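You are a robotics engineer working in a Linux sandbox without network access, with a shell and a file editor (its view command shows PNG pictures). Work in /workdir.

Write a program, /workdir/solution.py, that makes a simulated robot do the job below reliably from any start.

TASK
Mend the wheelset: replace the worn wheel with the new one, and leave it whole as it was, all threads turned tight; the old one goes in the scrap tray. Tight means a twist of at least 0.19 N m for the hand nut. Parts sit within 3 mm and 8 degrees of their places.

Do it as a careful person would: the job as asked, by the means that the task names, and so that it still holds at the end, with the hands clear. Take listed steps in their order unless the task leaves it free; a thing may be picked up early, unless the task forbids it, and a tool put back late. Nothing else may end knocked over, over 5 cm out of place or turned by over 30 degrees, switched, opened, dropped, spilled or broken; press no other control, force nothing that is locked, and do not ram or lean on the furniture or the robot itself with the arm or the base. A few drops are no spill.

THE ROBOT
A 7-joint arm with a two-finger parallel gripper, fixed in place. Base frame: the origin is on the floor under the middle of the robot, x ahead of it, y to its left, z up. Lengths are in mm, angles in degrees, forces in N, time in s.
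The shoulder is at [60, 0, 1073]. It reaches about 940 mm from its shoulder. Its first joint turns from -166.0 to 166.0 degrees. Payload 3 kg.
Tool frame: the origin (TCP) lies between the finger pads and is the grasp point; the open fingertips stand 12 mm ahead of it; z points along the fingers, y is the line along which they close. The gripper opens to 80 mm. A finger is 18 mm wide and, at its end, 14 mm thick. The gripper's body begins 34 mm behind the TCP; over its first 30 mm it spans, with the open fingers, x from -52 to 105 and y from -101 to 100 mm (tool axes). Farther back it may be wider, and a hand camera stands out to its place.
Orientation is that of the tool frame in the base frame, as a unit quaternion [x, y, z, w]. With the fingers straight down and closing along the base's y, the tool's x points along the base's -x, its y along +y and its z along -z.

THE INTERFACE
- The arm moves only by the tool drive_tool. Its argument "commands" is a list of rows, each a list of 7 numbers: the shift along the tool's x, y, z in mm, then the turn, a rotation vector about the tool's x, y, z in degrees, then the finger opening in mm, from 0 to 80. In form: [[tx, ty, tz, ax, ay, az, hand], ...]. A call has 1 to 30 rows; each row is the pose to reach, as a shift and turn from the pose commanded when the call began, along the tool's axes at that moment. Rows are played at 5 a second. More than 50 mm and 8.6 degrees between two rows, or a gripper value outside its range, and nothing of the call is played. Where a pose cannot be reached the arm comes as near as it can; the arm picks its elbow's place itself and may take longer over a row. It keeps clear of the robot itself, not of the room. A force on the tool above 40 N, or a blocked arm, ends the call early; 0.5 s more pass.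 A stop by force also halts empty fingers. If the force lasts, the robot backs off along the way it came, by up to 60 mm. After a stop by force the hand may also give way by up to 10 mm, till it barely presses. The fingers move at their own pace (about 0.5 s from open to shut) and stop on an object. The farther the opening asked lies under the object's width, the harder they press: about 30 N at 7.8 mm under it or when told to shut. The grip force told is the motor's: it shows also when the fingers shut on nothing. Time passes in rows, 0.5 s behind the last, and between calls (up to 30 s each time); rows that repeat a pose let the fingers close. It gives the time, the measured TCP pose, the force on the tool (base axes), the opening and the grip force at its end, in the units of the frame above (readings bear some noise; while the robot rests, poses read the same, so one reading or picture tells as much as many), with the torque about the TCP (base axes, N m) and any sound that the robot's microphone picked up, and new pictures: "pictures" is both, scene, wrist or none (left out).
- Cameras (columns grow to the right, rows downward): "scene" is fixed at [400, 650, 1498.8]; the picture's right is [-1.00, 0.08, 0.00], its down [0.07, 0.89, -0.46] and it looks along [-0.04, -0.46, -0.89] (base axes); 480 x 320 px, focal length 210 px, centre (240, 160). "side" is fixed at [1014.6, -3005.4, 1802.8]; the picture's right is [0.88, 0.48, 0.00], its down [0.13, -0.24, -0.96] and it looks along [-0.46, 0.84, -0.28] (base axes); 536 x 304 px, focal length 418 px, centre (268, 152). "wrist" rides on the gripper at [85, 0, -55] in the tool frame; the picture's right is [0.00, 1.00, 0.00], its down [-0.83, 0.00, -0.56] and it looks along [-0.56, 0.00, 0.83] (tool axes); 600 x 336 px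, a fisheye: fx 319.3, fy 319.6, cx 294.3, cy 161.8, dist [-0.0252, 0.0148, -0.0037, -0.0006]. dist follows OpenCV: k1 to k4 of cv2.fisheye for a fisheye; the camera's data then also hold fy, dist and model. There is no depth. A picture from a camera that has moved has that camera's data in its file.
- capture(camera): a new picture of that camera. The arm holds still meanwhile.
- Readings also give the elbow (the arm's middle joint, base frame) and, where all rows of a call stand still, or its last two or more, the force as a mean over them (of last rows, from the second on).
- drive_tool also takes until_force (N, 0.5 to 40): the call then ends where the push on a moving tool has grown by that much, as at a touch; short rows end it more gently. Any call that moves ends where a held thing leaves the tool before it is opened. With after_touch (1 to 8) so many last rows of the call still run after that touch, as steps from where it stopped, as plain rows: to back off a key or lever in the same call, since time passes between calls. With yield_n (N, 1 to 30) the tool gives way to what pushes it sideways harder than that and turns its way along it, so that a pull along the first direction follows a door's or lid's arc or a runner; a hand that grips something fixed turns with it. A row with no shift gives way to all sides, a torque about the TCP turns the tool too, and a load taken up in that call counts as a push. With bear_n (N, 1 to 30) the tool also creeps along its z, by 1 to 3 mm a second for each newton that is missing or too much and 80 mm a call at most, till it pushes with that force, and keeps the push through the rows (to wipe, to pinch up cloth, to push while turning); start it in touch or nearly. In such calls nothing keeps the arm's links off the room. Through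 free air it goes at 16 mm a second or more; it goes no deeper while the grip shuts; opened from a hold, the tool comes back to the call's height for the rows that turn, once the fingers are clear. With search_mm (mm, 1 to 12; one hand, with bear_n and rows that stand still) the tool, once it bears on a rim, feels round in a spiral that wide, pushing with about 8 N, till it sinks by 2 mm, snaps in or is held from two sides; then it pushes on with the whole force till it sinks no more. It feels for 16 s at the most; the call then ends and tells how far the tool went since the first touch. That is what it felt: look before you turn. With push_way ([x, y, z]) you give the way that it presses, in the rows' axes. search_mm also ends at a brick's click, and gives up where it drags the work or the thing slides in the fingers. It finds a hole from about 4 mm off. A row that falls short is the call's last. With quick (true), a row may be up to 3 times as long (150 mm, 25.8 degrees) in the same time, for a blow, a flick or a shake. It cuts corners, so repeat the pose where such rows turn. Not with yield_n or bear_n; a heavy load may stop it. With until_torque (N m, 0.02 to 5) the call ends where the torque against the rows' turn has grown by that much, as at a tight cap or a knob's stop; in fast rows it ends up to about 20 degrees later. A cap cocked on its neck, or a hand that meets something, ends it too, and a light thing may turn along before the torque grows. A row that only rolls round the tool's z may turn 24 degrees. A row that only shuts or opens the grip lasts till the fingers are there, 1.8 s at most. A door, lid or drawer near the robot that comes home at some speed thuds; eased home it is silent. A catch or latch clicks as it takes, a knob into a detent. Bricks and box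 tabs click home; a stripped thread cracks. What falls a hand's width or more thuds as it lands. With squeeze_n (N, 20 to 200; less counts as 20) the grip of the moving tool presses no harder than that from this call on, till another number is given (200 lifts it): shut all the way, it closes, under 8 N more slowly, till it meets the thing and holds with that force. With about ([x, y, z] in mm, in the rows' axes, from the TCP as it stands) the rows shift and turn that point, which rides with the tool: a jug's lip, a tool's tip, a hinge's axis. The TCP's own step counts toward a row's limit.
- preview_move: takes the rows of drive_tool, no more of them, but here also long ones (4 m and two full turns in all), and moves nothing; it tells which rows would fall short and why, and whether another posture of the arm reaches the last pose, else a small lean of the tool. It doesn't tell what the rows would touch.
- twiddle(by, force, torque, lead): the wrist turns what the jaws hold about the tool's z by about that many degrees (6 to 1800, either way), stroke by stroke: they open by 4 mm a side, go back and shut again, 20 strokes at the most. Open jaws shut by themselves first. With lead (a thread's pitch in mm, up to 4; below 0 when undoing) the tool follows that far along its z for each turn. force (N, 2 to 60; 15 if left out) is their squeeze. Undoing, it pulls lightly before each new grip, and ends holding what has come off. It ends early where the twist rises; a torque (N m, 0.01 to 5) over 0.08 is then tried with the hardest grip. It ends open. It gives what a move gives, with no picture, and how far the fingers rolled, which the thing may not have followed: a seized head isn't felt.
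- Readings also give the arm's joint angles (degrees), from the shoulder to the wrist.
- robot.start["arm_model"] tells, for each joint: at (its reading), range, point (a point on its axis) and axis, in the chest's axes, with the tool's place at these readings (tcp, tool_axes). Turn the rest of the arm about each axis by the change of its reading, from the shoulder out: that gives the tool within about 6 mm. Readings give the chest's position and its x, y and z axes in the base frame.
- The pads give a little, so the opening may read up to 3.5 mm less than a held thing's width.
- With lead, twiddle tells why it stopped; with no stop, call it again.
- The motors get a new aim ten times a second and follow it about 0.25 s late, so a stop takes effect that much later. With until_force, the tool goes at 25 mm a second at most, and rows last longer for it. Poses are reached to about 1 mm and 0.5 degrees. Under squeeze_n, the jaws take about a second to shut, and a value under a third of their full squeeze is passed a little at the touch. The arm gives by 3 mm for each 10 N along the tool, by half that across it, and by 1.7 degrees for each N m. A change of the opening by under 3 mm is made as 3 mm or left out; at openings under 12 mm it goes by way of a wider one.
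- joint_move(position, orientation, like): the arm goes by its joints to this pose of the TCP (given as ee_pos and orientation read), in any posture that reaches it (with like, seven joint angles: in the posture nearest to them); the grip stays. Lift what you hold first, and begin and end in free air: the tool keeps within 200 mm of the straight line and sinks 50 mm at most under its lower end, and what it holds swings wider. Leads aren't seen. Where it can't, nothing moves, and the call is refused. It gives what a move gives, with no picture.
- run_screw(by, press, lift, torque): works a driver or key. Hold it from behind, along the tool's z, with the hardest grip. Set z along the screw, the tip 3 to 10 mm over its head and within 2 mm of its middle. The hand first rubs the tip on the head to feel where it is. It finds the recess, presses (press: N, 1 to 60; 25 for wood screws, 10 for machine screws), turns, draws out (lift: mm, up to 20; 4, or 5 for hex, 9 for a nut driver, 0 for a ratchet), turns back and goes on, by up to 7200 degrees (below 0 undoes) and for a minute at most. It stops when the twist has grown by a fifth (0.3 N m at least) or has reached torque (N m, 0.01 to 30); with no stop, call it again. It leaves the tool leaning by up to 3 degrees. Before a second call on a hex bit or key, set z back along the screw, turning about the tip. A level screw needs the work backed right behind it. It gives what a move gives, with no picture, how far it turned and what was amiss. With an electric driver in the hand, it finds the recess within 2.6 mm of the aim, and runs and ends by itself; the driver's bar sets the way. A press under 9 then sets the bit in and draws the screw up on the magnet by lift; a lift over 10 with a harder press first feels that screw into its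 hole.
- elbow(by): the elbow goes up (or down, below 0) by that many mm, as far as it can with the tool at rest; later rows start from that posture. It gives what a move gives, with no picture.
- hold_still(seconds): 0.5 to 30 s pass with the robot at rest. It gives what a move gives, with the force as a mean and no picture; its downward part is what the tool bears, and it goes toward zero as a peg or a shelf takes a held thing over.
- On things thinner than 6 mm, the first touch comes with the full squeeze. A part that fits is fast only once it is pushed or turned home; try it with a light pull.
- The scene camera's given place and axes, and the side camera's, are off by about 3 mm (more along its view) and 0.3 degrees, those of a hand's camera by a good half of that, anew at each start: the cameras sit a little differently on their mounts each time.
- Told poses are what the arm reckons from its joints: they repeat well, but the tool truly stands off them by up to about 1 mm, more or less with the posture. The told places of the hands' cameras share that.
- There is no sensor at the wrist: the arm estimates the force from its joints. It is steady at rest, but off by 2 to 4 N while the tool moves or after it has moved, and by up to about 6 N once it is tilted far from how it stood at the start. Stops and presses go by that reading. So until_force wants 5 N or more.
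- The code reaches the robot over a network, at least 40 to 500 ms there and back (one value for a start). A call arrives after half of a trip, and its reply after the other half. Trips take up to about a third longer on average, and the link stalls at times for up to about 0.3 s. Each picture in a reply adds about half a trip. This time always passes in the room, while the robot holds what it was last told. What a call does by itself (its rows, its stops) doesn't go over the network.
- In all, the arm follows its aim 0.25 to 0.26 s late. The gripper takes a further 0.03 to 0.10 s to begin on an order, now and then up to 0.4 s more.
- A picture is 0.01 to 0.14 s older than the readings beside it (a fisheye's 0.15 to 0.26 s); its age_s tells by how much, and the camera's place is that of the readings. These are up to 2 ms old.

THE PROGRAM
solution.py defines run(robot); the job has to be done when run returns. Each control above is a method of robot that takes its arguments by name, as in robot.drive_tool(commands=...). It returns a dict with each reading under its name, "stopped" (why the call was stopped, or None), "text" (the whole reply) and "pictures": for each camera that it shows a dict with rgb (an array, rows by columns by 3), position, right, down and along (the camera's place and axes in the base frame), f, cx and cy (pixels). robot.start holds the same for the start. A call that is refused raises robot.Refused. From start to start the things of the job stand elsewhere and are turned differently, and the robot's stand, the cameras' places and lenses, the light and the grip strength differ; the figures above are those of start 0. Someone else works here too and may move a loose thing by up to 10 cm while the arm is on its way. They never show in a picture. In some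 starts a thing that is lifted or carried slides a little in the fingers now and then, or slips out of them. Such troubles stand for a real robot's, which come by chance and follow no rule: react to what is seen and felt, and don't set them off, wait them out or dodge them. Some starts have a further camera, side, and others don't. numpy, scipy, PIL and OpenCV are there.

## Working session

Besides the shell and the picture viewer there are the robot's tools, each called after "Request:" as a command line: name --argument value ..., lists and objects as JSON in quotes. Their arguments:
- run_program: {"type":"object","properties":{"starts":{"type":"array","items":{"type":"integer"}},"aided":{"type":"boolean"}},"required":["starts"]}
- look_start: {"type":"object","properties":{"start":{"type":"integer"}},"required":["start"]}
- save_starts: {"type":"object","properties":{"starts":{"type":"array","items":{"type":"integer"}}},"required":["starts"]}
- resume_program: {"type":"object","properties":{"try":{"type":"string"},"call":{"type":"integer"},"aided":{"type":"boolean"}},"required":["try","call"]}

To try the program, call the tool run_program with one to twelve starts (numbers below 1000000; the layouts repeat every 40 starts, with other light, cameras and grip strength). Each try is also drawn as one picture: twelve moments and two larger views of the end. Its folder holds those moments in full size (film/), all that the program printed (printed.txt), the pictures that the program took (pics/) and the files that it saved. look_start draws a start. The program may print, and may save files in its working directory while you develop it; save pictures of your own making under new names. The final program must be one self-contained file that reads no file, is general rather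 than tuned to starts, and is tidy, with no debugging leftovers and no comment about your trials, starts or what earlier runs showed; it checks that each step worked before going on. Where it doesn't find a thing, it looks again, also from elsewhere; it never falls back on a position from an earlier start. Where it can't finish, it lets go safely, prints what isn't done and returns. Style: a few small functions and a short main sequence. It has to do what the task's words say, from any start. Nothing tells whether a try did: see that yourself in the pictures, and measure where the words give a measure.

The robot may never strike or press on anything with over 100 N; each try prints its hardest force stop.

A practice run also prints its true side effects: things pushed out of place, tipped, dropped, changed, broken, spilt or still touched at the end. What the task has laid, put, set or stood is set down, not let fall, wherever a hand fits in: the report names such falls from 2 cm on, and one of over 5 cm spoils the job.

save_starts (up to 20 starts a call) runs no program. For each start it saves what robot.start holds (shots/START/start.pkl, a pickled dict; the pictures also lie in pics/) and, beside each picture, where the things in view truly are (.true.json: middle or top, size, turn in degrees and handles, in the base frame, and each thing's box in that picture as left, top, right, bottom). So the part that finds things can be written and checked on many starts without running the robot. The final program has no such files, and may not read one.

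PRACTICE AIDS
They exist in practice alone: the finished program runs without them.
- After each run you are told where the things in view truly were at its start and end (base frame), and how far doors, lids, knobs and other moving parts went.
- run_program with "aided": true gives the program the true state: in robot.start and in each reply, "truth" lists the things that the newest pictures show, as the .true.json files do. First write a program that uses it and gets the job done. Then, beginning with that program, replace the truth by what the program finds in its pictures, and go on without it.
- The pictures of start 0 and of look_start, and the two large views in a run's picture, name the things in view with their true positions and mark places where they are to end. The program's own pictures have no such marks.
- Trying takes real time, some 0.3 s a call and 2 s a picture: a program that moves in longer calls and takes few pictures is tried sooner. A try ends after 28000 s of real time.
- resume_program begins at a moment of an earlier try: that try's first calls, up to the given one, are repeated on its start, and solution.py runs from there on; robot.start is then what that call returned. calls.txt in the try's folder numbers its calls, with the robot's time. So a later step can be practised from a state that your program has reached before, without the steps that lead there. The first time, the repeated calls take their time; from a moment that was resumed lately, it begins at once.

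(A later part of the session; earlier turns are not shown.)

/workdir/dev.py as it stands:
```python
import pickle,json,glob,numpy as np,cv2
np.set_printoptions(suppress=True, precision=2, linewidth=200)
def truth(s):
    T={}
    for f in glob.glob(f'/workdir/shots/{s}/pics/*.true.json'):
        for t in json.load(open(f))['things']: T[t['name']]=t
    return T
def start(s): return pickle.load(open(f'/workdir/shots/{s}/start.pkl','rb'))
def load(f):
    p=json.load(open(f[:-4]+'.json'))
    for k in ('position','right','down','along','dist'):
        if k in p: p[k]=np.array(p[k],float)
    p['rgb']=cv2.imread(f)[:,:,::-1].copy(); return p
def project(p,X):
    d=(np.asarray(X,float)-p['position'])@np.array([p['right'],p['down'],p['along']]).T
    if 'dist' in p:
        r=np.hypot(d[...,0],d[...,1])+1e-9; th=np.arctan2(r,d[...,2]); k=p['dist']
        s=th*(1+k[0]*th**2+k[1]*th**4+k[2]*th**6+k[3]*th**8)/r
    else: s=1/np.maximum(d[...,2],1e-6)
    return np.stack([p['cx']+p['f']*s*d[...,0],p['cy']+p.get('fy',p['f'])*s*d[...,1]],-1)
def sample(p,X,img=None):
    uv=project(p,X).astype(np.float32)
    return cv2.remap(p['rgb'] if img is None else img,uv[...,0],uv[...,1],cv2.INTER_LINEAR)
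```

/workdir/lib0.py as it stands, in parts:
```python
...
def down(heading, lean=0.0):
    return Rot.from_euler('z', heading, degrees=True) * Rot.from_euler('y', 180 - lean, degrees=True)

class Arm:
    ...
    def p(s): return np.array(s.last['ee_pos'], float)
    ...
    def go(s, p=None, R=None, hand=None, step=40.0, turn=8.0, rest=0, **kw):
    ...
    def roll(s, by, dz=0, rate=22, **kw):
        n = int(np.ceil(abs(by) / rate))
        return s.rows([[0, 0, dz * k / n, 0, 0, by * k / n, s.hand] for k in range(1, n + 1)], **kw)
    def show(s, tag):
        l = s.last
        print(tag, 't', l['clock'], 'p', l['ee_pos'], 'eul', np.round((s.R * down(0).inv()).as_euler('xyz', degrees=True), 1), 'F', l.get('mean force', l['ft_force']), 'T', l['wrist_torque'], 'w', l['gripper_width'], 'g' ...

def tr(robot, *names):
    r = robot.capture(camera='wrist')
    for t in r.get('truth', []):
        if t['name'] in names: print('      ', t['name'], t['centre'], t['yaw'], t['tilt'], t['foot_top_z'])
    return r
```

```bash
cd /workdir; cat runs/009*/printed.txt | head -52 | cut -c1-170; tail -2 runs/009*/calls.txt
```

```text
       new wheel [575.0, 448.0, 840.0] -45.0 0 [826.0, 853.0]
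       clamp flange [511.0, 313.0, 746.0] -48.0 0 [740.0, 752.0]
table t 250.3 p [510.1, 314.3, 752.3] eul [-0.  -0.1 44.6] F [0.3, -0.4, 1.0] T [-0.09, 0.05, 0.05] w 69.6 g 0.1 j7 -16.3 stop stopped in row 13: the force on the tool ch
shut t 253.0 p [510.7, 312.0, 753.2] eul [-0.  -0.1 44.6] F [0.38, 0.36, -0.45] T [-0.19, 0.04, -0.02] w 53.5 g 29.9 j7 -16.5 stop   
       clamp flange [511.0, 313.0, 746.0] -49.0 0 [740.0, 752.0]
ins (0, 0) t 263.5 p [574.8, 447.6, 866.4] eul [ 0.  0. 45.] F [-0.5, -0.6, -0.1] T [0.09, 0.06, 0.03] w 53.5 g 30.4 j7 -7.3 stop stopped in row 11: the force on the tool
       clamp flange [576.0, 448.0, 859.0] -48.0 0 [853.0, 865.0]
ins (1.5, 0) t 268.7 p [576.6, 448.2, 874.2] eul [ 0.  0. 45.] F [0.8, 0.6, -0.4] T [-0.1, -0.04, 0.02] w 53.1 g 30.5 j7 -7.0 stop stopped in row 8: the force on the tool
       clamp flange [577.0, 449.0, 867.0] -48.0 5 [859.0, 876.0]
ins (0, 2.5) t 274.0 p [575.8, 449.3, 872.1] eul [ 0.  0. 45.] F [0.9, -1.2, 1.2] T [-0.16, 0.13, 0.01] w 53.1 g 29.6 j7 -6.6 stop stopped in row 9: the force on the tool
       clamp flange [576.0, 449.0, 865.0] -49.0 8 [855.0, 875.0]
ins (0, 0) t 279.4 p [574.6, 448.2, 866.1] eul [-0.  -0.1 45. ] F [0.1, -0.3, 0.6] T [-0.11, 0.03, 0.03] w 53.1 g 29.9 j7 -6.4 stop stopped in row 11: the force on the to
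       clamp flange [575.0, 448.0, 859.0] -49.0 0 [853.0, 866.0]
       clamp flange [575.0, 448.0, 859.0] -49.0 0 [853.0, 865.0]
       hand nut [401.0, 363.0, 752.0] -173.0 0 [740.0, 764.0]
shut t 289.1 p [400.4, 363.6, 757.3] eul [ 0.   0.4 45. ] F [-0.28, -0.01, -0.39] T [0.03, -0.08, 0.04] w 41.6 g 29.9 j7 -0.9 stop   
       hand nut [396.0, 359.0, 752.0] -173.0 0 [740.0, 764.0]
ins (0, 0) t 299.7 p [574.2, 448.7, 902.1] eul [  0.2  -0.2 175.1] F [-0.1, 0.9, 0.2] T [-0.09, 0.03, 0.04] w 41.6 g 30.4 j7 -129.8 stop stopped in row 8: the force on th
       hand nut [581.0, 448.0, 897.0] -43.0 0 [885.0, 909.0]
ins (1, 0) t 303.5 p [576.3, 447.7, 902.4] eul [  0.2  -0.2 175.1] F [0.7, 0.7, 1.0] T [-0.05, 0.05, 0.04] w 41.6 g 29.7 j7 -129.9 stop stopped in row 6: the force on the
       hand nut [583.0, 447.0, 897.0] -43.0 0 [885.0, 909.0]
ins (0, 2) t 307.6 p [575.0, 450.8, 902.3] eul [ -0.4   0.3 175.1] F [-0.8, -0.9, 1.2] T [-0.02, -0.03, 0.0] w 41.6 g 30.0 j7 -129.5 stop stopped in row 7: the force on t
       hand nut [582.0, 450.0, 897.0] -43.0 0 [885.0, 909.0]
ins (-3, 0) t 311.7 p [571.9, 447.6, 902.3] eul [  0.1  -0.2 175.1] F [0.4, -0.1, 0.0] T [0.01, 0.04, -0.04] w 41.6 g 30.4 j7 -129.4 stop stopped in row 7: the force on t
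       hand nut [579.0, 447.0, 897.0] -43.0 0 [885.0, 909.0]
ins (0, -5) t 315.6 p [575.3, 443.3, 902.1] eul [ -0.2  -0.1 174.8] F [0.4, 1.0, 0.5] T [-0.16, 0.02, -0.02] w 41.6 g 30.0 j7 -129.6 stop stopped in row 7: the force on t
       hand nut [582.0, 442.0, 897.0] -43.0 0 [885.0, 909.0]
ins (0, 0) t 319.7 p [574.8, 447.6, 902.2] eul [  0.2   0.  174.7] F [0.9, 0.3, 0.7] T [-0.12, 0.15, 0.02] w 41.6 g 30.3 j7 -128.9 stop stopped in row 7: the force on the
       hand nut [581.0, 447.0, 897.0] -43.0 0 [885.0, 909.0]
turn t 325.1 p [575.5, 447.4, 902.3] eul [  0.3  -0.1 -65.2] F [-0.5, 0.5, 7.3] T [-0.11, 0.08, 0.04] w 41.6 g 30.3 j7 93.0 stop   
       clamp flange [575.0, 448.0, 859.0] -49.0 0 [853.0, 865.0]
       hand nut [573.0, 453.0, 897.0] 77.0 0 [885.0, 909.0]
back t 329.9 p [575.5, 448.2, 900.8] eul [ -0.    0.3 175.5] F [0.0, 0.0, -0.2] T [-0.07, 0.02, 0.01] w 55.8 g 0.0 j7 -128.5 stop   
turn t 335.4 p [574.8, 448.4, 898.1] eul [ -0.   -0.2 -65.4] F [-0.5, 0.1, -0.1] T [-0.06, 0.03, 0.02] w 0.0 g 22.5 j7 93.3 stop   
       clamp flange [575.0, 448.0, 859.0] -49.0 0 [853.0, 865.0]
       hand nut [470.0, 634.0, 752.0] 146.0 0 [740.0, 764.0]
back t 340.1 p [575.0, 447.7, 899.6] eul [  0.3   0.5 175.2] F [-0.4, 0.9, 0.4] T [-0.04, -0.06, 0.08] w 55.4 g 0.0 j7 -127.9 stop   
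turn t 345.5 p [575.1, 447.7, 897.2] eul [  0.3   0.  -65.3] F [-0.1, -0.1, 0.5] T [-0.13, 0.09, 0.05] w 0.0 g 22.8 j7 93.2 stop   
       clamp flange [575.0, 448.0, 859.0] -49.0 0 [853.0, 865.0]
       hand nut [470.0, 634.0, 752.0] 146.0 0 [740.0, 764.0]
back t 350.4 p [575.8, 448.2, 898.6] eul [  0.2   0.4 175.5] F [0.4, 0.9, 0.1] T [-0.16, 0.02, -0.07] w 56.1 g 0.2 j7 -128.5 stop   
turn t 356.3 p [575.0, 447.7, 897.5] eul [ -0.   -0.2 -65.3] F [-0.5, 0.3, 1.9] T [-0.07, 0.0, -0.01] w 0.0 g 21.0 j7 93.3 stop   
       clamp flange [575.0, 448.0, 859.0] -49.0 0 [853.0, 865.0]
       hand nut [470.0, 634.0, 752.0] 146.0 0 [740.0, 764.0]
back t 361.2 p [574.9, 447.5, 897.3] eul [  0.2   0.1 175.2] F [-0.8, 0.3, 0.2] T [-0.05, -0.01, -0.02] w 56.1 g 0.0 j7 -128.1 stop   
turn t 369.9 p [575.1, 447.3, 895.7] eul [ -0.   -0.2 -59.3] F [0.7, -0.1, 1.2] T [0.04, -0.03, 0.03] w 11.2 g 29.5 j7 87.2 stop stopped in row 20: the force on the tool 
       clamp flange [575.0, 448.0, 859.0] -49.0 0 [853.0, 865.0]
       hand nut [470.0, 634.0, 752.0] 146.0 0 [740.0, 764.0]
clock: 369.9
ee_pos: [575.1, 447.3, 895.7]
orientation: [0.495, 0.869, -0.001, 0.001]
ft_force: [0.7, -0.1, 1.2]
302 384.7 s drive_tool
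303 384.8 s capture
```

```bash
cd /workdir && grep -n " 28[3-9]\." runs/009*/calls.txt; cat lib0.py > solution.py; cat >> solution.py <<'EOF'

def where(robot, name):
    r = tr(robot, name)
    return np.array([t for t in r['truth'] if t['name'] == name][0]['centre'][:2])

def run(robot):
    a = Arm(robot); a.hand = 75
    c = np.array([575, 448.])
    a.go(rest=10)
    f = where(robot, 'hand nut'); a.go([*f, 800]); a.go([*f, 757], step=8, rest=2); a.go(hand=0); a.show('shut'); tr(robot, 'hand nut')
    a.go([*f, 920], step=15); 
    for off in ((0,0),(1,0),(0,2),(-3,0),(0,0)):
        a.go([*c, 915], down(175), step=10)
        a.go([*(c + off), 910], rest=1)
        a.go([*(c + off), 885], step=2, until_force=6); a.show(f'ins {off}'); tr(robot, 'hand nut')
    for i in range(12):
        a.go([*c, a.p[2] - 1.5], hand=0)
        a.roll(240, 1.75 * 240 / 360, rate=12, until_torque=0.4); a.show('turn'); tr(robot, 'hand nut')
        if a.last['stopped']: break
        a.go(hand=56); a.go(a.cp + [0, 0, 1.5]); a.roll(-240)
    print(a.last['text'])
    a.go(rest=3); a.show('rest')
    for i in range(14):
        a.roll(2); a.show('more'); tr(robot, 'hand nut')
    print(a.last['text'])
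    a.go(hand=56); a.show('open'); tr(robot, 'hand nut', 'clamp flange', 'new wheel')
EOF
```

```text
214:214 283.0 s drive_tool
215:215 284.4 s drive_tool
216:216 284.4 s capture
217:217 285.4 s drive_tool
218:218 287.6 s drive_tool
219:219 289.1 s drive_tool
220:220 289.1 s capture
```

Request:
resume_program --try "009_start0" --call 215 --aided true

```text
start 0: the program ran to its end; ended at 434 s after 115 calls; force stops 0; side effects: none; picture: runs/010_start0/film.png
truly, at the start (base frame, mm): roughing wheel middle [575.0, 448.0, 784.0], turned -45.0 degrees; polishing wheel middle [575.0, 448.0, 812.0], turned -45.0 degrees; new wheel middle [544.0, 620.0, 754.0], turned 12.0 degrees; clamp flange middle [575.0, 448.0, 859.0], turned -45.0 degrees; hand nut middle [575.0, 448.0, 878.0], turned -45.0 degrees; worn wheel middle [575.0, 448.0, 840.0], turned -45.0 degrees; scrap tray top [718.0, 368.0, 744.0], turned 135.0 degrees; spray carton middle [296.0, 550.0, 751.0], turned 45.0 degrees
truly, at the end (base frame, mm): roughing wheel middle [575.0, 448.0, 784.0], turned -45.0 degrees; polishing wheel middle [575.0, 448.0, 812.0], turned -45.0 degrees; new wheel middle [575.0, 448.0, 840.0], turned -45.0 degrees; clamp flange middle [575.0, 448.0, 859.0], turned -57.0 degrees; hand nut middle [575.0, 448.0, 878.0], turned -42.0 degrees; worn wheel middle [718.0, 368.0, 758.0], turned -45.0 degrees; scrap tray top [718.0, 368.0, 744.0], turned 135.0 degrees; scrap tray middle [718.0, 368.0, 750.0], turned -45.0 degrees; leaflet middle [802.0, 636.0, 873.0], turned -47.0 degrees; cloth carton middle [382.0, 634.0, 749.0], turned 45.0 degrees; spray carton middle [296.0, 550.0, 751.0], turned 45.0 degrees; lens stop middle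 [857.0, 263.0, 762.0], turned -45.0 degrees; teal mailer right inner wall middle [275.0, 651.0, 741.0], turned to 0.0 degrees (shut 90.0, open 0.0); lens table middle [942.0, 341.0, 749.0], turned 45.0 degrees; teal mailer right wall top middle [251.0, 675.0, 741.0], turned to 0.0 degrees (shut 90.0, open 0.0); axis wheel middle [914.0, 214.0, 746.0], turned -45.0 degrees
truly, parts that move: teal mailer right inner wall turns from 90 (shut) to 0 (open) degrees: 0 at the start, 0 to 0 on the way, 0 at the end; teal mailer right wall top turns from 90 (shut) to 0 (open) degrees: 0 at the start, 0 to 0 on the way, 0 at the end; teal mailer right outer wall turns from 90 (shut) to 0 (open) degrees: -0 at the start, -0 to -0 on the way, -0 at the end; teal mailer right front ear turns from 90 (shut) to 0 (open) degrees: -0 at the start, -0 to -0 on the way, -0 at the end; teal mailer right back ear turns from 90 (shut) to 0 (open) degrees: 0 at the start, 0 to 0 on the way, 0 at the end
.8, 447.2, 882.1] eul [  0.    0.6 161.6] F [4.0, -2.7, -0.8] T [0.07, -0.02, 0.59] w 43.6 g 29.9 j7 -113.6 stop   
       hand nut [575.0, 448.0, 878.0] -42.0 0 [866.0, 890.0]
more t 427.0 p [576.3, 447.1, 882.2] eul [  0.    0.6 159.9] F [2.5, 0.1, 1.0] T [0.1, 0.01, 0.52] w 43.6 g 30.0 j7 -111.9 stop   
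       hand nut [575.0, 448.0, 878.0] -42.0 0 [866.0, 890.0]
more t 427.9 p [575.1, 447.6, 882.2] eul [  0.    0.6 157.6] F [-0.1, 0.5, 1.4] T [-0.04, -0.01, 0.39] w 43.6 g 29.9 j7 -109.8 stop   
       hand nut [575.0, 448.0, 878.0] -42.0 0 [866.0, 890.0]
more t 428.8 p [574.7, 447.8, 882.2] eul [ -0.    0.6 155.8] F [-3.2, 0.2, 1.0] T [-0.12, 0.01, 0.52] w 43.6 g 30.2 j7 -108.0 stop   
       hand nut [575.0, 448.0, 878.0] -42.0 0 [866.0, 890.0]
more t 429.6 p [575.4, 447.4, 882.2] eul [ -0.    0.6 153.7] F [-0.6, -0.4, 0.6] T [-0.02, -0.04, 0.58] w 43.6 g 30.1 j7 -106.1 stop   
       hand nut [575.0, 448.0, 878.0] -42.0 0 [866.0, 890.0]
more t 430.5 p [574.7, 447.7, 882.2] eul [ -0.    0.6 151.2] F [-1.8, 0.3, 0.1] T [0.03, -0.14, 0.49] w 43.6 g 30.6 j7 -103.8 stop   
       hand nut [575.0, 448.0, 878.0] -42.0 0 [866.0, 890.0]
more t 431.4 p [575.4, 447.4, 882.2] eul [ -0.    0.6 149.3] F [-3.0, 0.0, 0.1] T [-0.06, -0.11, 0.4] w 43.6 g 30.1 j7 -102.1 stop   
       hand nut [575.0, 448.0, 878.0] -42.0 0 [866.0, 890.0]
more t 432.2 p [575.9, 446.8, 882.3] eul [  0.1   0.6 147.1] F [1.0, -0.9, 0.1] T [0.03, -0.02, 0.46] w 43.2 g 29.8 j7 -100.2 stop   
       hand nut [575.0, 448.0, 878.0] -42.0 0 [866.0, 890.0]
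more t 433.1 p [575.5, 447.2, 882.3] eul [  0.    0.6 144.8] F [1.8, -1.7, -0.8] T [-0.07, 0.07, 0.31] w 42.9 g 29.9 j7 -98.0 stop   
       hand nut [575.0, 448.0, 878.0] -42.0 0 [866.0, 890.0]
clock: 433.1
ee_pos: [575.5, 447.2, 882.3]
orientation: [0.953, -0.302, 0.005, 0.002]
ft_force: [1.8, -1.7, -0.8]
wrist_torque: [-0.07, 0.07, 0.31]
gripper_width: 42.9
grip_force: 29.9
joint angles: [31.4, 36.3, 11.2, 95.6, -9.6, 48.9, -98.0]
elbow: [267.1, 145.0, 1279.8]
joints allow a turn about the tool's z of: [250.0, -130.0]
chest position: [-0.0, -0.1, 1073.0]
chest axes: [[1.0, 0.0, 0.0], [0.0, 1.0, 0.0001], [0.0, -0.0001, 1.0]]
open t 434.1 p [575.5, 447.3, 882.3] eul [  0.    0.6 144.4] F [0.72, -0.39, -0.71] T [-0.01, 0.11, 0.0] w 55.8 g 0.1 j7 -97.6 stop   
       new wheel [575.0, 448.0, 840.0] -45.0 0 [826.0, 853.0]
       clamp flange [575.0, 448.0, 859.0] -57.0 0 [853.0, 865.0]
       hand nut [575.0, 448.0, 878.0] -42.0 0 [866.0, 890.0]
```

```bash
cd /workdir; cat runs/010*/printed.txt | grep -v -E "^(chest|elbow|orient|ft_force|joint|clock|ee_pos|wrist_t|gripper_w|grip_f)" | head -42 | cut -c1-170; tail -2 runs/010*/calls.txt
```

```text
       hand nut [395.0, 359.0, 752.0] -173.0 0 [740.0, 764.0]
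shut t 291.6 p [395.7, 359.1, 757.2] eul [ 0.1  0.3 45. ] F [0.09, 0.3, 0.51] T [0.04, 0.03, 0.07] w 41.9 g 29.9 j7 -1.0 stop   
       hand nut [396.0, 359.0, 752.0] -172.0 0 [740.0, 764.0]
ins (0, 0) t 303.2 p [574.7, 447.7, 894.1] eul [ -0.1  -0.1 174.8] F [0.6, -0.7, 0.1] T [-0.11, 0.03, -0.06] w 41.6 g 29.9 j7 -129.9 stop stopped in row 12: the force on 
       hand nut [575.0, 448.0, 889.0] -42.0 0 [877.0, 901.0]
ins (1, 0) t 307.5 p [576.0, 448.1, 901.1] eul [ -0.    0.3 175.3] F [-1.2, -1.0, 0.5] T [0.03, -0.02, 0.01] w 41.6 g 29.7 j7 -130.1 stop stopped in row 7: the force on t
       hand nut [576.0, 448.0, 896.0] -41.0 0 [884.0, 908.0]
ins (0, 2) t 311.6 p [575.0, 450.2, 902.1] eul [  0.   -0.2 174.8] F [0.4, -0.2, 0.1] T [0.03, 0.07, -0.03] w 41.6 g 29.7 j7 -129.6 stop stopped in row 8: the force on th
       hand nut [575.0, 450.0, 897.0] -42.0 0 [885.0, 909.0]
ins (-3, 0) t 315.7 p [572.2, 448.1, 902.1] eul [  0.   -0.2 174.8] F [1.0, -0.4, 0.7] T [0.0, -0.02, -0.02] w 41.6 g 29.8 j7 -129.4 stop stopped in row 7: the force on t
       hand nut [572.0, 448.0, 897.0] -42.0 0 [885.0, 909.0]
ins (0, 0) t 320.2 p [574.9, 447.7, 894.2] eul [ -0.    0.2 175.3] F [0.3, -0.9, 0.3] T [0.04, 0.14, 0.01] w 41.6 g 29.0 j7 -129.6 stop stopped in row 10: the force on th
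       hand nut [575.0, 448.0, 889.0] -41.0 0 [877.0, 901.0]
turn t 325.7 p [574.8, 447.7, 892.8] eul [ -0.   -0.2 -65.2] F [-1.6, -0.9, 3.6] T [0.08, 0.05, 0.06] w 41.6 g 29.4 j7 92.2 stop   
       hand nut [575.0, 448.0, 888.0] 78.0 0 [876.0, 900.0]
turn t 336.6 p [574.5, 448.1, 891.6] eul [  0.    0.  -64.9] F [-0.7, -1.1, 2.7] T [-0.08, 0.21, 0.06] w 43.2 g 29.7 j7 92.0 stop   
       hand nut [575.0, 448.0, 886.0] -162.0 0 [874.0, 898.0]
turn t 347.4 p [574.5, 448.1, 890.5] eul [  0.1  -0.1 -64.7] F [-1.2, -2.2, 4.8] T [0.06, 0.09, 0.03] w 43.6 g 30.2 j7 91.9 stop   
       hand nut [575.0, 448.0, 885.0] -42.0 0 [873.0, 897.0]
turn t 358.3 p [574.4, 448.1, 888.8] eul [  0.1  -0.1 -65.1] F [-3.2, -1.3, 3.6] T [0.08, -0.06, 0.03] w 41.6 g 29.7 j7 92.3 stop   
       hand nut [575.0, 448.0, 884.0] 78.0 0 [872.0, 896.0]
turn t 369.1 p [574.6, 448.0, 888.0] eul [ -0.   -0.2 -64.8] F [-4.2, -0.7, 8.0] T [-0.13, 0.29, 0.12] w 43.2 g 30.3 j7 92.6 stop   
       hand nut [575.0, 448.0, 883.0] -162.0 0 [871.0, 895.0]
turn t 379.9 p [574.4, 448.2, 886.8] eul [ -0.   -0.2 -64.5] F [-3.3, -0.3, 5.2] T [-0.13, 0.14, 0.0] w 43.6 g 30.2 j7 92.9 stop   
       hand nut [575.0, 448.0, 882.0] -42.0 0 [870.0, 894.0]
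turn t 391.2 p [574.6, 448.1, 885.5] eul [  0.1  -0.1 -64.6] F [-3.1, -0.9, 2.8] T [0.01, -0.04, 0.01] w 41.6 g 30.3 j7 93.4 stop   
       hand nut [575.0, 448.0, 881.0] 79.0 0 [869.0, 893.0]
turn t 401.9 p [574.6, 448.1, 884.3] eul [ -0.   -0.2 -65. ] F [-0.7, -0.2, 2.4] T [-0.03, 0.28, -0.07] w 43.6 g 30.7 j7 94.0 stop   
       hand nut [575.0, 448.0, 879.0] -162.0 0 [867.0, 891.0]
turn t 412.4 p [574.5, 448.5, 882.7] eul [  0.    0.  -64.1] F [-2.6, -2.0, 5.2] T [-0.02, 0.15, 0.33] w 43.6 g 29.9 j7 92.6 stop   
       hand nut [575.0, 448.0, 878.0] -41.0 0 [866.0, 890.0]
turn t 419.6 p [575.9, 447.7, 882.1] eul [ -0.    0.5 172.5] F [2.2, -0.7, 0.4] T [0.1, 0.05, 0.03] w 41.9 g 29.8 j7 -123.7 stop stopped in row 2: the torque grew by the 
       hand nut [575.0, 448.0, 878.0] -41.0 0 [866.0, 890.0]
stopped in row 2: the torque grew by the amount asked; the commanded pose is now the measured one
rest t 421.1 p [575.9, 447.7, 882.1] eul [ -0.    0.5 172.5] F [1.73, -0.34, 0.39] T [0.14, 0.04, 0.04] w 41.9 g 29.6 j7 -123.8 stop   
more t 421.8 p [575.9, 447.7, 882.1] eul [ -0.1   0.4 171.7] F [0.6, -1.4, 0.6] T [0.01, 0.1, 0.77] w 41.9 g 30.0 j7 -123.1 stop   
       hand nut [575.0, 448.0, 878.0] -42.0 0 [866.0, 890.0]
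more t 422.7 p [575.6, 447.7, 882.1] eul [ -0.    0.6 170.4] F [0.3, -0.7, 0.1] T [-0.09, 0.07, 0.88] w 42.2 g 30.0 j7 -121.7 stop   
       hand nut [575.0, 448.0, 878.0] -42.0 0 [866.0, 890.0]
more t 423.6 p [576.1, 447.3, 882.1] eul [  0.1   0.6 168.1] F [2.6, 0.0, 0.3] T [-0.01, 0.01, 0.89] w 42.6 g 30.4 j7 -119.6 stop   
       hand nut [575.0, 448.0, 878.0] -42.0 0 [866.0, 890.0]
more t 424.4 p [577.0, 447.3, 882.1] eul [  0.    0.6 166. ] F [4.1, 0.2, -0.1] T [-0.08, 0.06, 0.96] w 42.9 g 30.0 j7 -117.7 stop   
329 434.1 s drive_tool
330 434.2 s capture
```

```bash
cd /workdir && python3 -c "
from dev import *
L=[('runs/006_start0/pics/114_wrist.png',297,256),('runs/006_start0/pics/123_wrist.png',297,195),('runs/006_start0/pics/134_wrist.png',297,256),('runs/006_start0/pics/143_wrist.png',297,175),('runs/007_start0/pics/202_wrist.png',297,256),('runs/006_start0/pics/177_wrist.png',297,180)]
ims=[cv2.resize(cv2.imread(f)[y-80:y+80,x-100:x+100],None,fx=3,fy=3,interpolation=cv2.INTER_CUBIC) for f,x,y in L]
cv2.imwrite('v/a.png',np.vstack([np.hstack(ims[:3]),np.hstack(ims[3:])]))
"
```

```text
(no output)
```

View /workdir/v/a.png

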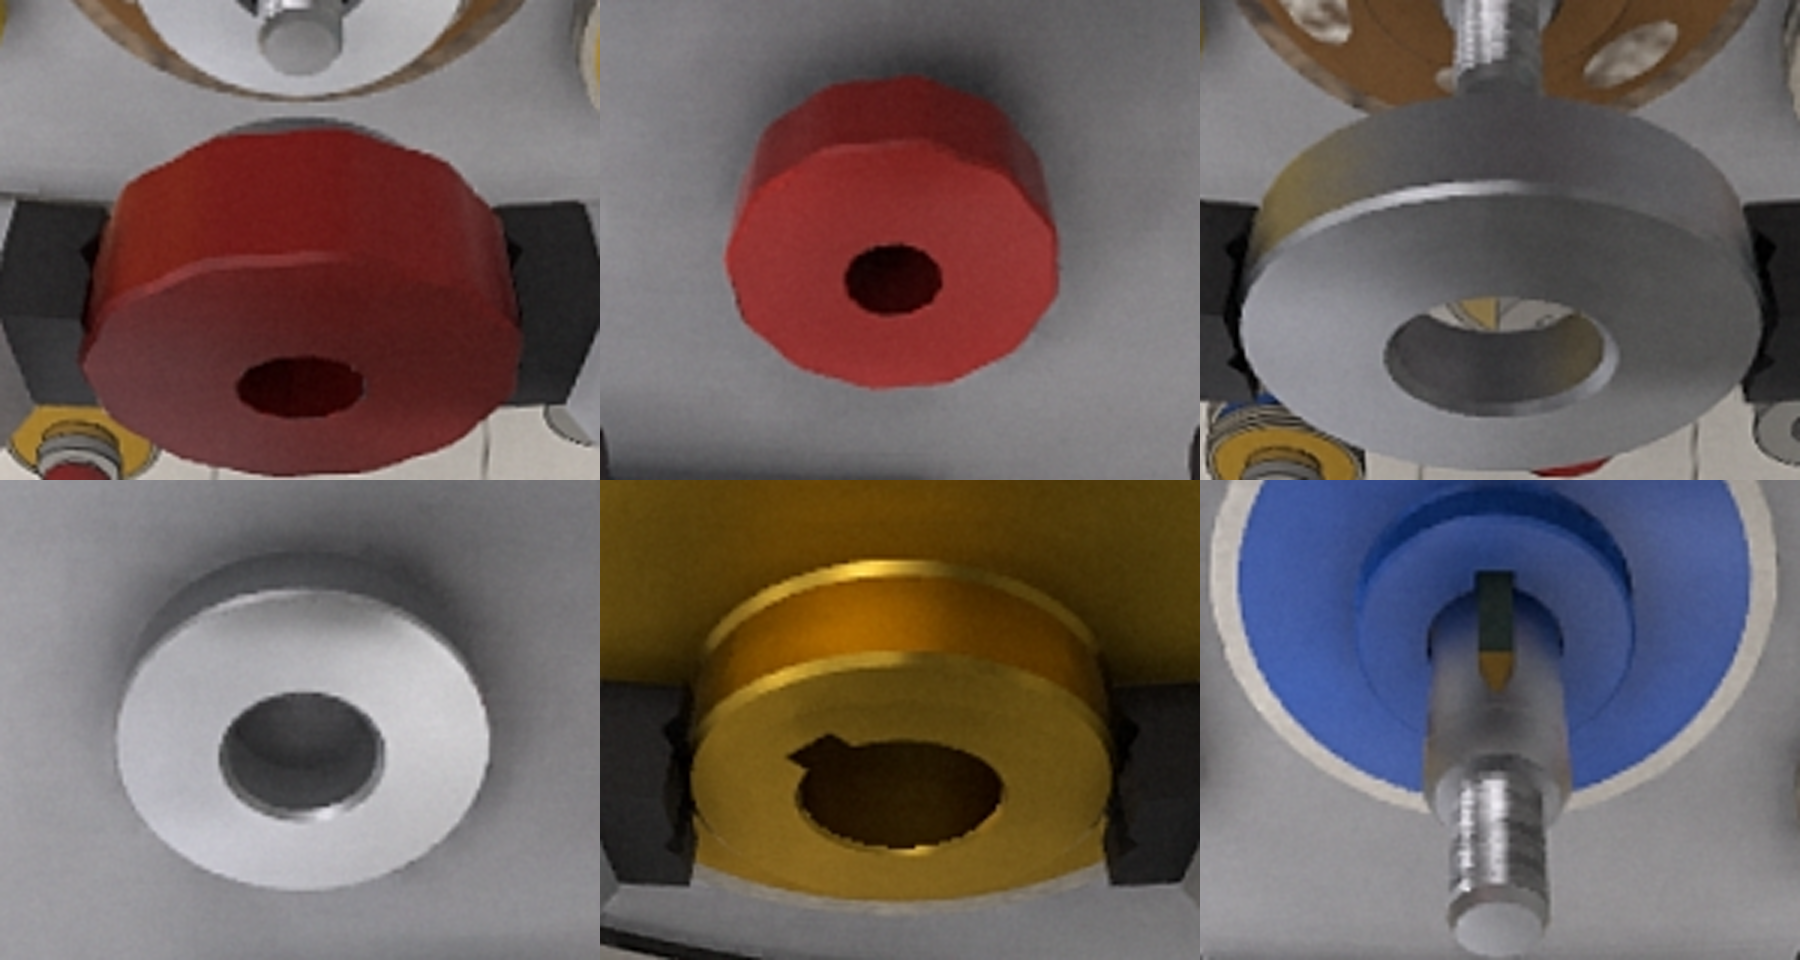

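```bash
cd /workdir && cat > calib.py <<'EOF'
from dev import *
from scipy.optimize import least_squares
from scipy.spatial.transform import Rotation as Rot
RED=(1,-1,0);YEL=(.5,.5,-1);BLU=(-1,0,1);HOLE=(-.5,-.4,-.1);BRO=(1,0,-1)
def edges(p,c,r,z,ch,w,arc=None):
    a=np.linspace(0,2*np.pi,120,endpoint=False); u=np.c_[np.cos(a),np.sin(a),0*a]
    v=p['position'][:2]-c[:2]; v/=np.linalg.norm(v); d=u[:,:2]@v
    if arc: u=u[(d>arc[0])&(d<arc[1])]
    X=c+u*r+[0,0,z]; q=project(p,X); t=project(p,X+.1*np.cross([0,0,1],u))-q; n=np.c_[t[:,1],-t[:,0]]; n/=np.linalg.norm(n,axis=1)[:,None]
    n*=np.sign(((project(p,X+.1*u)-q)*n).sum(1))[:,None]
    s=np.arange(-w,w+.1,.25); uv=(q[:,None]+s[None,:,None]*n[:,None]).astype(np.float32)
    im=cv2.GaussianBlur(p['rgb'].astype(np.float32),(0,0),.8)
    g=np.gradient(cv2.remap(im,uv[...,0],uv[...,1],cv2.INTER_CUBIC),axis=1)*4
    g=-g@ch if ch else np.linalg.norm(g,axis=2)
    k=g.argmax(1); ok=(k>0)&(k<len(s)-1)&(g.max(1)>2)
    return u[ok],(q+s[k][:,None]*n)[ok],n[ok]
R={'nut top':[21.6,890,RED,(-1,.05)],'nut low':[21.6,874,RED,(.5,1)],'nut hole':[6.5,890,HOLE,None],'blue':[45,814,BLU,(-.8,1)],'yel':[45,756,YEL,None],'yhole':[10.3,767.5,HOLE,None],'brown':[45,842,BRO,(-.6,1)],
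 'ftop':[27,865,None,(-.8,.05)],'flow':[27,853.5,None,(.5,1)],'fnear':[27,865,None,(.5,1)]}
obs=[]
for k in ('002','011','013','016'): obs+=[(f'runs/003_start0/pics/{k}_wrist.png',n,0) for n in ('nut top','nut low','brown')]
for f in sorted(glob.glob('runs/006_start0/pics/*wrist.png'))[22:]: obs+=[(f,'blue',0)]
for k in ('002','004','007','009','011','013','016','023','025'): obs+=[(f'runs/003_start0/pics/{k}_wrist.png',n,1) for n in ('yel','yhole')]
for f in sorted(glob.glob('runs/006_start0/pics/*wrist.png'))[12:15]: obs+=[(f,'brown',0)]
for f in sorted(glob.glob('runs/006_start0/pics/*wrist.png'))[5:8]: obs+=[(f,n,0) for n in ('ftop','flow','fnear')]
f=sorted(glob.glob('runs/004_start0/pics/*wrist.png'))[1]; obs+=[(f,n,0) for n in ('nut top','nut low','nut hole')]
f=sorted(glob.glob('runs/010_start0/pics/*wrist.png'))[-1]; obs+=[(f,n,0) for n in ('nut top','nut low','nut hole')]
obs+=[('runs/003_start0/pics/016_wrist.png','nut hole',0)]
P={f:load(f) for f,_,_ in obs}; names=list(R)
x0=np.r_[np.zeros(6),575,448,544,620,np.ravel([R[n][:2] for n in names])]; x=x0.copy()
def cam(p,x):
    A=np.array([p['right'],p['down'],p['along']]); B=Rot.from_rotvec(x[3:6],degrees=True).as_matrix().T@A
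    return dict(p,position=p['position']+x[:3]@A,right=B[0],down=B[1],along=B[2])
for w in (7,4,3,2.5):
    E=[edges(cam(P[f],x),np.r_[x[6+2*j:8+2*j],0],*x[10+2*names.index(n):][:2],R[n][2],w,R[n][3]) for f,n,j in obs]
    def res(x):
        o=[]
        for (f,n,j),(u,q,nn) in zip(obs,E):
            r,z=x[10+2*names.index(n):][:2]
            o.append(((project(cam(P[f],x),np.r_[x[6+2*j:8+2*j],z]+u*r)-q)*nn).sum(1))
        return np.concatenate(o+[(x-x0)*.3])
    s=least_squares(res,x,loss='soft_l1',f_scale=.4); x=s.x
    print(np.median(abs(s.fun)),x[:10])
for i,n in enumerate(names): print(n,x[10+2*i:12+2*i])
EOF
python3 calib.py
```

```text
0.5750881276596717 [ -0.95  -0.17   3.62   0.57   0.09   0.04 575.61 447.39 545.29 619.07]
0.5194292185712508 [ -1.03  -0.06   3.54   0.57   0.11  -0.   575.63 447.4  545.25 619.  ]
0.5025997362902318 [ -1.02  -0.12   3.72   0.61   0.11   0.01 575.63 447.39 545.18 618.93]
0.49283619142797386 [ -0.98  -0.04   3.75   0.62   0.1    0.02 575.62 447.39 545.22 619.04]
nut top [ 21.89 885.09]
nut low [ 21.57 870.61]
nut hole [  6.22 885.77]
blue [ 44.74 808.72]
yel [ 44.81 750.43]
yhole [ 10.74 761.69]
brown [ 44.68 837.56]
ftop [ 26.37 860.39]
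flow [ 27.06 849.93]
fnear [ 26.81 860.25]
```

```bash
cd /workdir && python3 - <<'EOF'
src=open('calib.py').read().split('x0=np.r_')[0]
exec(src)
fs=list(P); N=10+2*len(names)
x0=np.r_[np.zeros(6),575,448,544,620,np.ravel([R[n][:2] for n in names]),np.zeros(3*len(fs)),0]; x=x0.copy()
W=np.full(len(x0),.3); W[N:]=3; W[10+2*names.index('nut hole')+1]=100;W[-1]=.1
def cam(f,x):
    p=P[f];A=np.array([p['right'],p['down'],p['along']]); B=Rot.from_rotvec(x[3:6],degrees=True).as_matrix().T@A
    return dict(p,position=p['position']+x[:3]@A+x[N+3*fs.index(f):][:3],right=B[0],down=B[1],along=B[2],f=p['f']+x[-1],fy=p['fy']+x[-1])
for w in (7,4,3,2.5):
    E=[edges(cam(f,x),np.r_[x[6+2*j:8+2*j],0],*x[10+2*names.index(n):][:2],R[n][2],w,R[n][3]) for f,n,j in obs]
    def parts(x):
        o=[]
        for (f,n,j),(u,q,nn) in zip(obs,E):
            r,z=x[10+2*names.index(n):][:2]
            o.append(((project(cam(f,x),np.r_[x[6+2*j:8+2*j],z]+u*r)-q)*nn).sum(1))
        return o
    s=least_squares(lambda x:np.concatenate(parts(x)+[(x-x0)*W]),x,loss='soft_l1',f_scale=.4,max_nfev=25); x=s.x
    print(np.median(abs(s.fun)),x[:10],x[-1])
for i,n in enumerate(names): print(n,x[10+2*i:12+2*i])
for i,f in enumerate(fs): print(f[5:8],f[-13:-10],x[N+3*i:][:3],[(n,round(np.median(abs(r)),2)) for (g,n,j),r in zip(obs,parts(x)) if g==f])
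EOF
```

```text
0.3112250482286065 [ -0.86   1.3   -0.7    0.23   0.1    0.02 575.45 447.42 545.33 619.48] 0.4114345605183472
0.2898327399994016 [ -0.68   1.08  -1.09   0.15  -0.01   0.11 575.6  447.36 546.3  619.27] 1.6917395150266437
0.2660746271721035 [ -0.73   1.11  -1.     0.15   0.01   0.09 575.63 447.36 546.27 619.32] 1.821574305404342
0.2631795689480054 [ -0.78   1.03  -1.05   0.11   0.04   0.06 575.62 447.37 546.25 619.41] 1.873040656318122
nut top [ 21.85 889.56]
nut low [ 21.92 874.71]
nut hole [  6.32 890.  ]
blue [ 44.77 813.28]
yel [ 44.74 755.82]
yhole [ 10.77 767.15]
brown [ 44.86 841.56]
ftop [ 26.42 864.75]
flow [ 26.9  853.42]
fnear [ 26.77 863.92]
003 002 [-0.98 -1.4  -1.92] [('nut top', np.float64(0.43)), ('nut low', np.float64(0.36)), ('brown', np.float64(0.3)), ('yel', np.float64(0.26)), ('yhole', np.float64(0.29))]
003 011 [ 0.92 -0.51  1.45] [('nut top', np.float64(0.67)), ('nut low', np.float64(0.38)), ('brown', np.float64(0.27)), ('yel', np.float64(0.5)), ('yhole', np.float64(0.27))]
003 013 [-0.49  0.04 -1.55] [('nut top', np.float64(0.48)), ('nut low', np.float64(0.54)), ('brown', np.float64(0.26)), ('yel', np.float64(0.27)), ('yhole', np.float64(0.47))]
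003 016 [-0.39  0.09  0.68] [('nut top', np.float64(0.25)), ('nut low', np.float64(0.24)), ('brown', np.float64(0.26)), ('yel', np.float64(0.25)), ('yhole', np.float64(0.25)), ('nut hole', np.float64(0.26))]
006 175 [-0.14 -0.44  0.12] [('blue', np.float64(0.26))]
006 177 [ 0.37 -0.09  0.01] [('blue', np.float64(0.23))]
006 179 [-0.03  0.18 -0.13] [('blue', np.float64(0.25))]
006 182 [-0.04 -0.06 -0.07] [('blue', np.float64(0.2))]
006 184 [-0.19 -0.2  -0.01] [('blue', np.float64(0.23))]
006 186 [ 0.11 -0.    0.02] [('blue', np.float64(0.25))]
006 188 [-0.12  0.11 -0.16] [('blue', np.float64(0.25))]
006 191 [0.08 0.12 0.09] [('blue', np.float64(0.25))]
006 193 [0.04 0.05 0.09] [('blue', np.float64(0.27))]
003 004 [-0.27 -0.27 -1.03] [('yel', np.float64(0.26)), ('yhole', np.float64(0.24))]
003 007 [-0.99  0.91  0.03] [('yel', np.float64(0.27)), ('yhole', np.float64(0.23))]
003 009 [2.55 0.37 1.15] [('yel', np.float64(0.26)), ('yhole', np.float64(0.23))]
003 023 [-0.25 -0.73 -1.41] [('yel', np.float64(0.23)), ('yhole', np.float64(0.24))]
003 025 [1.32 0.72 0.87] [('yel', np.float64(0.24)), ('yhole', np.float64(0.49))]
006 147 [ 0.   -0.17 -0.21] [('brown', np.float64(0.26))]
006 149 [0.03 0.2  0.23] [('brown', np.float64(0.25))]
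006 151 [0.06 0.   0.08] [('brown', np.float64(0.24))]
006 126 [ 0.01 -0.21  0.15] [('ftop', np.float64(0.27)), ('flow', np.float64(0.23)), ('fnear', np.float64(0.44))]
006 128 [0.16 0.02 0.04] [('ftop', np.float64(0.26)), ('flow', np.float64(0.12)), ('fnear', np.float64(0.3))]
006 132 [ 0.51 -0.   -0.34] [('ftop', np.float64(0.34)), ('flow', np.float64(0.18)), ('fnear', np.float64(0.14))]
004 004 [ 0.04  0.06 -0.12] [('nut top', np.float64(0.48)), ('nut low', np.float64(0.6)), ('nut hole', np.float64(0.27))]
010 379 [ 0.03  0.13 -0.01] [('nut top', np.float64(0.71)), ('nut low', np.float64(0.59)), ('nut hole', np.float64(0.25))]
```

```bash
cd /workdir && python3 - <<'EOF'
from dev import *
a=np.linspace(0,2*np.pi,40,endpoint=False); u=np.c_[np.cos(a),np.sin(a),0*a]
for cam in ('scene','wrist'):
    S={}
    for s in range(40):
        T=truth(s); p=start(s)['pictures'][cam]; c=np.r_[T['hand nut']['centre'][:2],0]; n=np.r_[T['new wheel']['centre'][:2],0]; t=T['scrap tray']; t=np.r_[t.get('top',t.get('centre'))[:2],0]
        y=np.radians(T['worn wheel']['yaw']-90); f=c+150*np.array([np.cos(y),np.sin(y),0])
        for name,X in (('nut',c+u*14+[0,0,890]),('brown',c+u*37+[0,0,842]),('new',n+u*35+[0,0,756]),('tray',t+u*45+[0,0,744]),('bench',f+u*45+[0,0,740])):
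            v=sample(p,X[None])[0]; v=v[v.sum(1)>0]
            if len(v)>20: S.setdefault(name,[]).append(cv2.cvtColor(np.float32(np.median(v,0))[None,None]/255,cv2.COLOR_RGB2HSV)[0,0])
    for k,v in S.items():
        v=np.array(v); v[:,0]=(v[:,0]+90)%360-90; print(cam,k,len(v),np.percentile(v,[0,10,50,90,100],axis=0).T.round(2).tolist())
EOF
python3 -c "
import cv2,numpy as np
L=[(1,0,0),(5,30,10),(6,320,110),(9,330,0)]
cv2.imwrite('/workdir/v/a.png',np.hstack([cv2.resize(cv2.imread(f'/workdir/shots/{s}/pics/000_scene.png')[y:y+120,x:x+150],None,fx=3,fy=3,interpolation=cv2.INTER_CUBIC) for s,x,y in L]))"
```

```text
scene nut 40 [[-4.29, -0.02, 2.14, 3.79, 4.69], [0.4, 0.59, 0.65, 0.71, 0.74], [0.53, 0.66, 0.77, 0.89, 0.94]]
scene brown 40 [[10.14, 11.48, 21.43, 28.09, 30.25], [0.28, 0.38, 0.49, 0.55, 0.59], [0.26, 0.38, 0.45, 0.56, 0.65]]
scene new 40 [[6.08, 38.56, 45.2, 58.81, 60.0], [0.13, 0.41, 0.7, 0.78, 0.81], [0.38, 0.61, 0.87, 1.0, 1.0]]
scene tray 40 [[43.48, 44.41, 47.68, 49.36, 54.03], [0.65, 0.69, 0.72, 0.76, 0.8], [0.61, 0.74, 0.84, 0.94, 1.0]]
scene bench 40 [[-81.18, 13.91, 66.43, 224.29, 265.71], [0.01, 0.02, 0.05, 0.08, 0.18], [0.53, 0.6, 0.68, 0.78, 0.91]]
wrist nut 29 [[-10.0, 0.12, 1.78, 4.03, 4.98], [0.2, 0.6, 0.67, 0.74, 0.75], [0.35, 0.71, 0.85, 0.98, 1.0]]
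wrist brown 32 [[6.15, 11.21, 21.18, 26.99, 31.06], [0.23, 0.41, 0.52, 0.58, 0.65], [0.32, 0.38, 0.49, 0.57, 0.67]]
wrist new 29 [[6.71, 25.83, 42.48, 44.34, 46.05], [0.26, 0.61, 0.76, 0.8, 0.82], [0.35, 0.55, 0.7, 0.92, 1.0]]
wrist tray 38 [[19.66, 44.44, 49.5, 53.43, 59.58], [0.48, 0.65, 0.71, 0.78, 0.79], [0.38, 0.77, 0.9, 1.0, 1.0]]
wrist bench 26 [[-24.0, -3.75, 202.0, 228.04, 256.36], [0.01, 0.02, 0.04, 0.09, 0.12], [0.58, 0.65, 0.77, 0.85, 0.95]]
```

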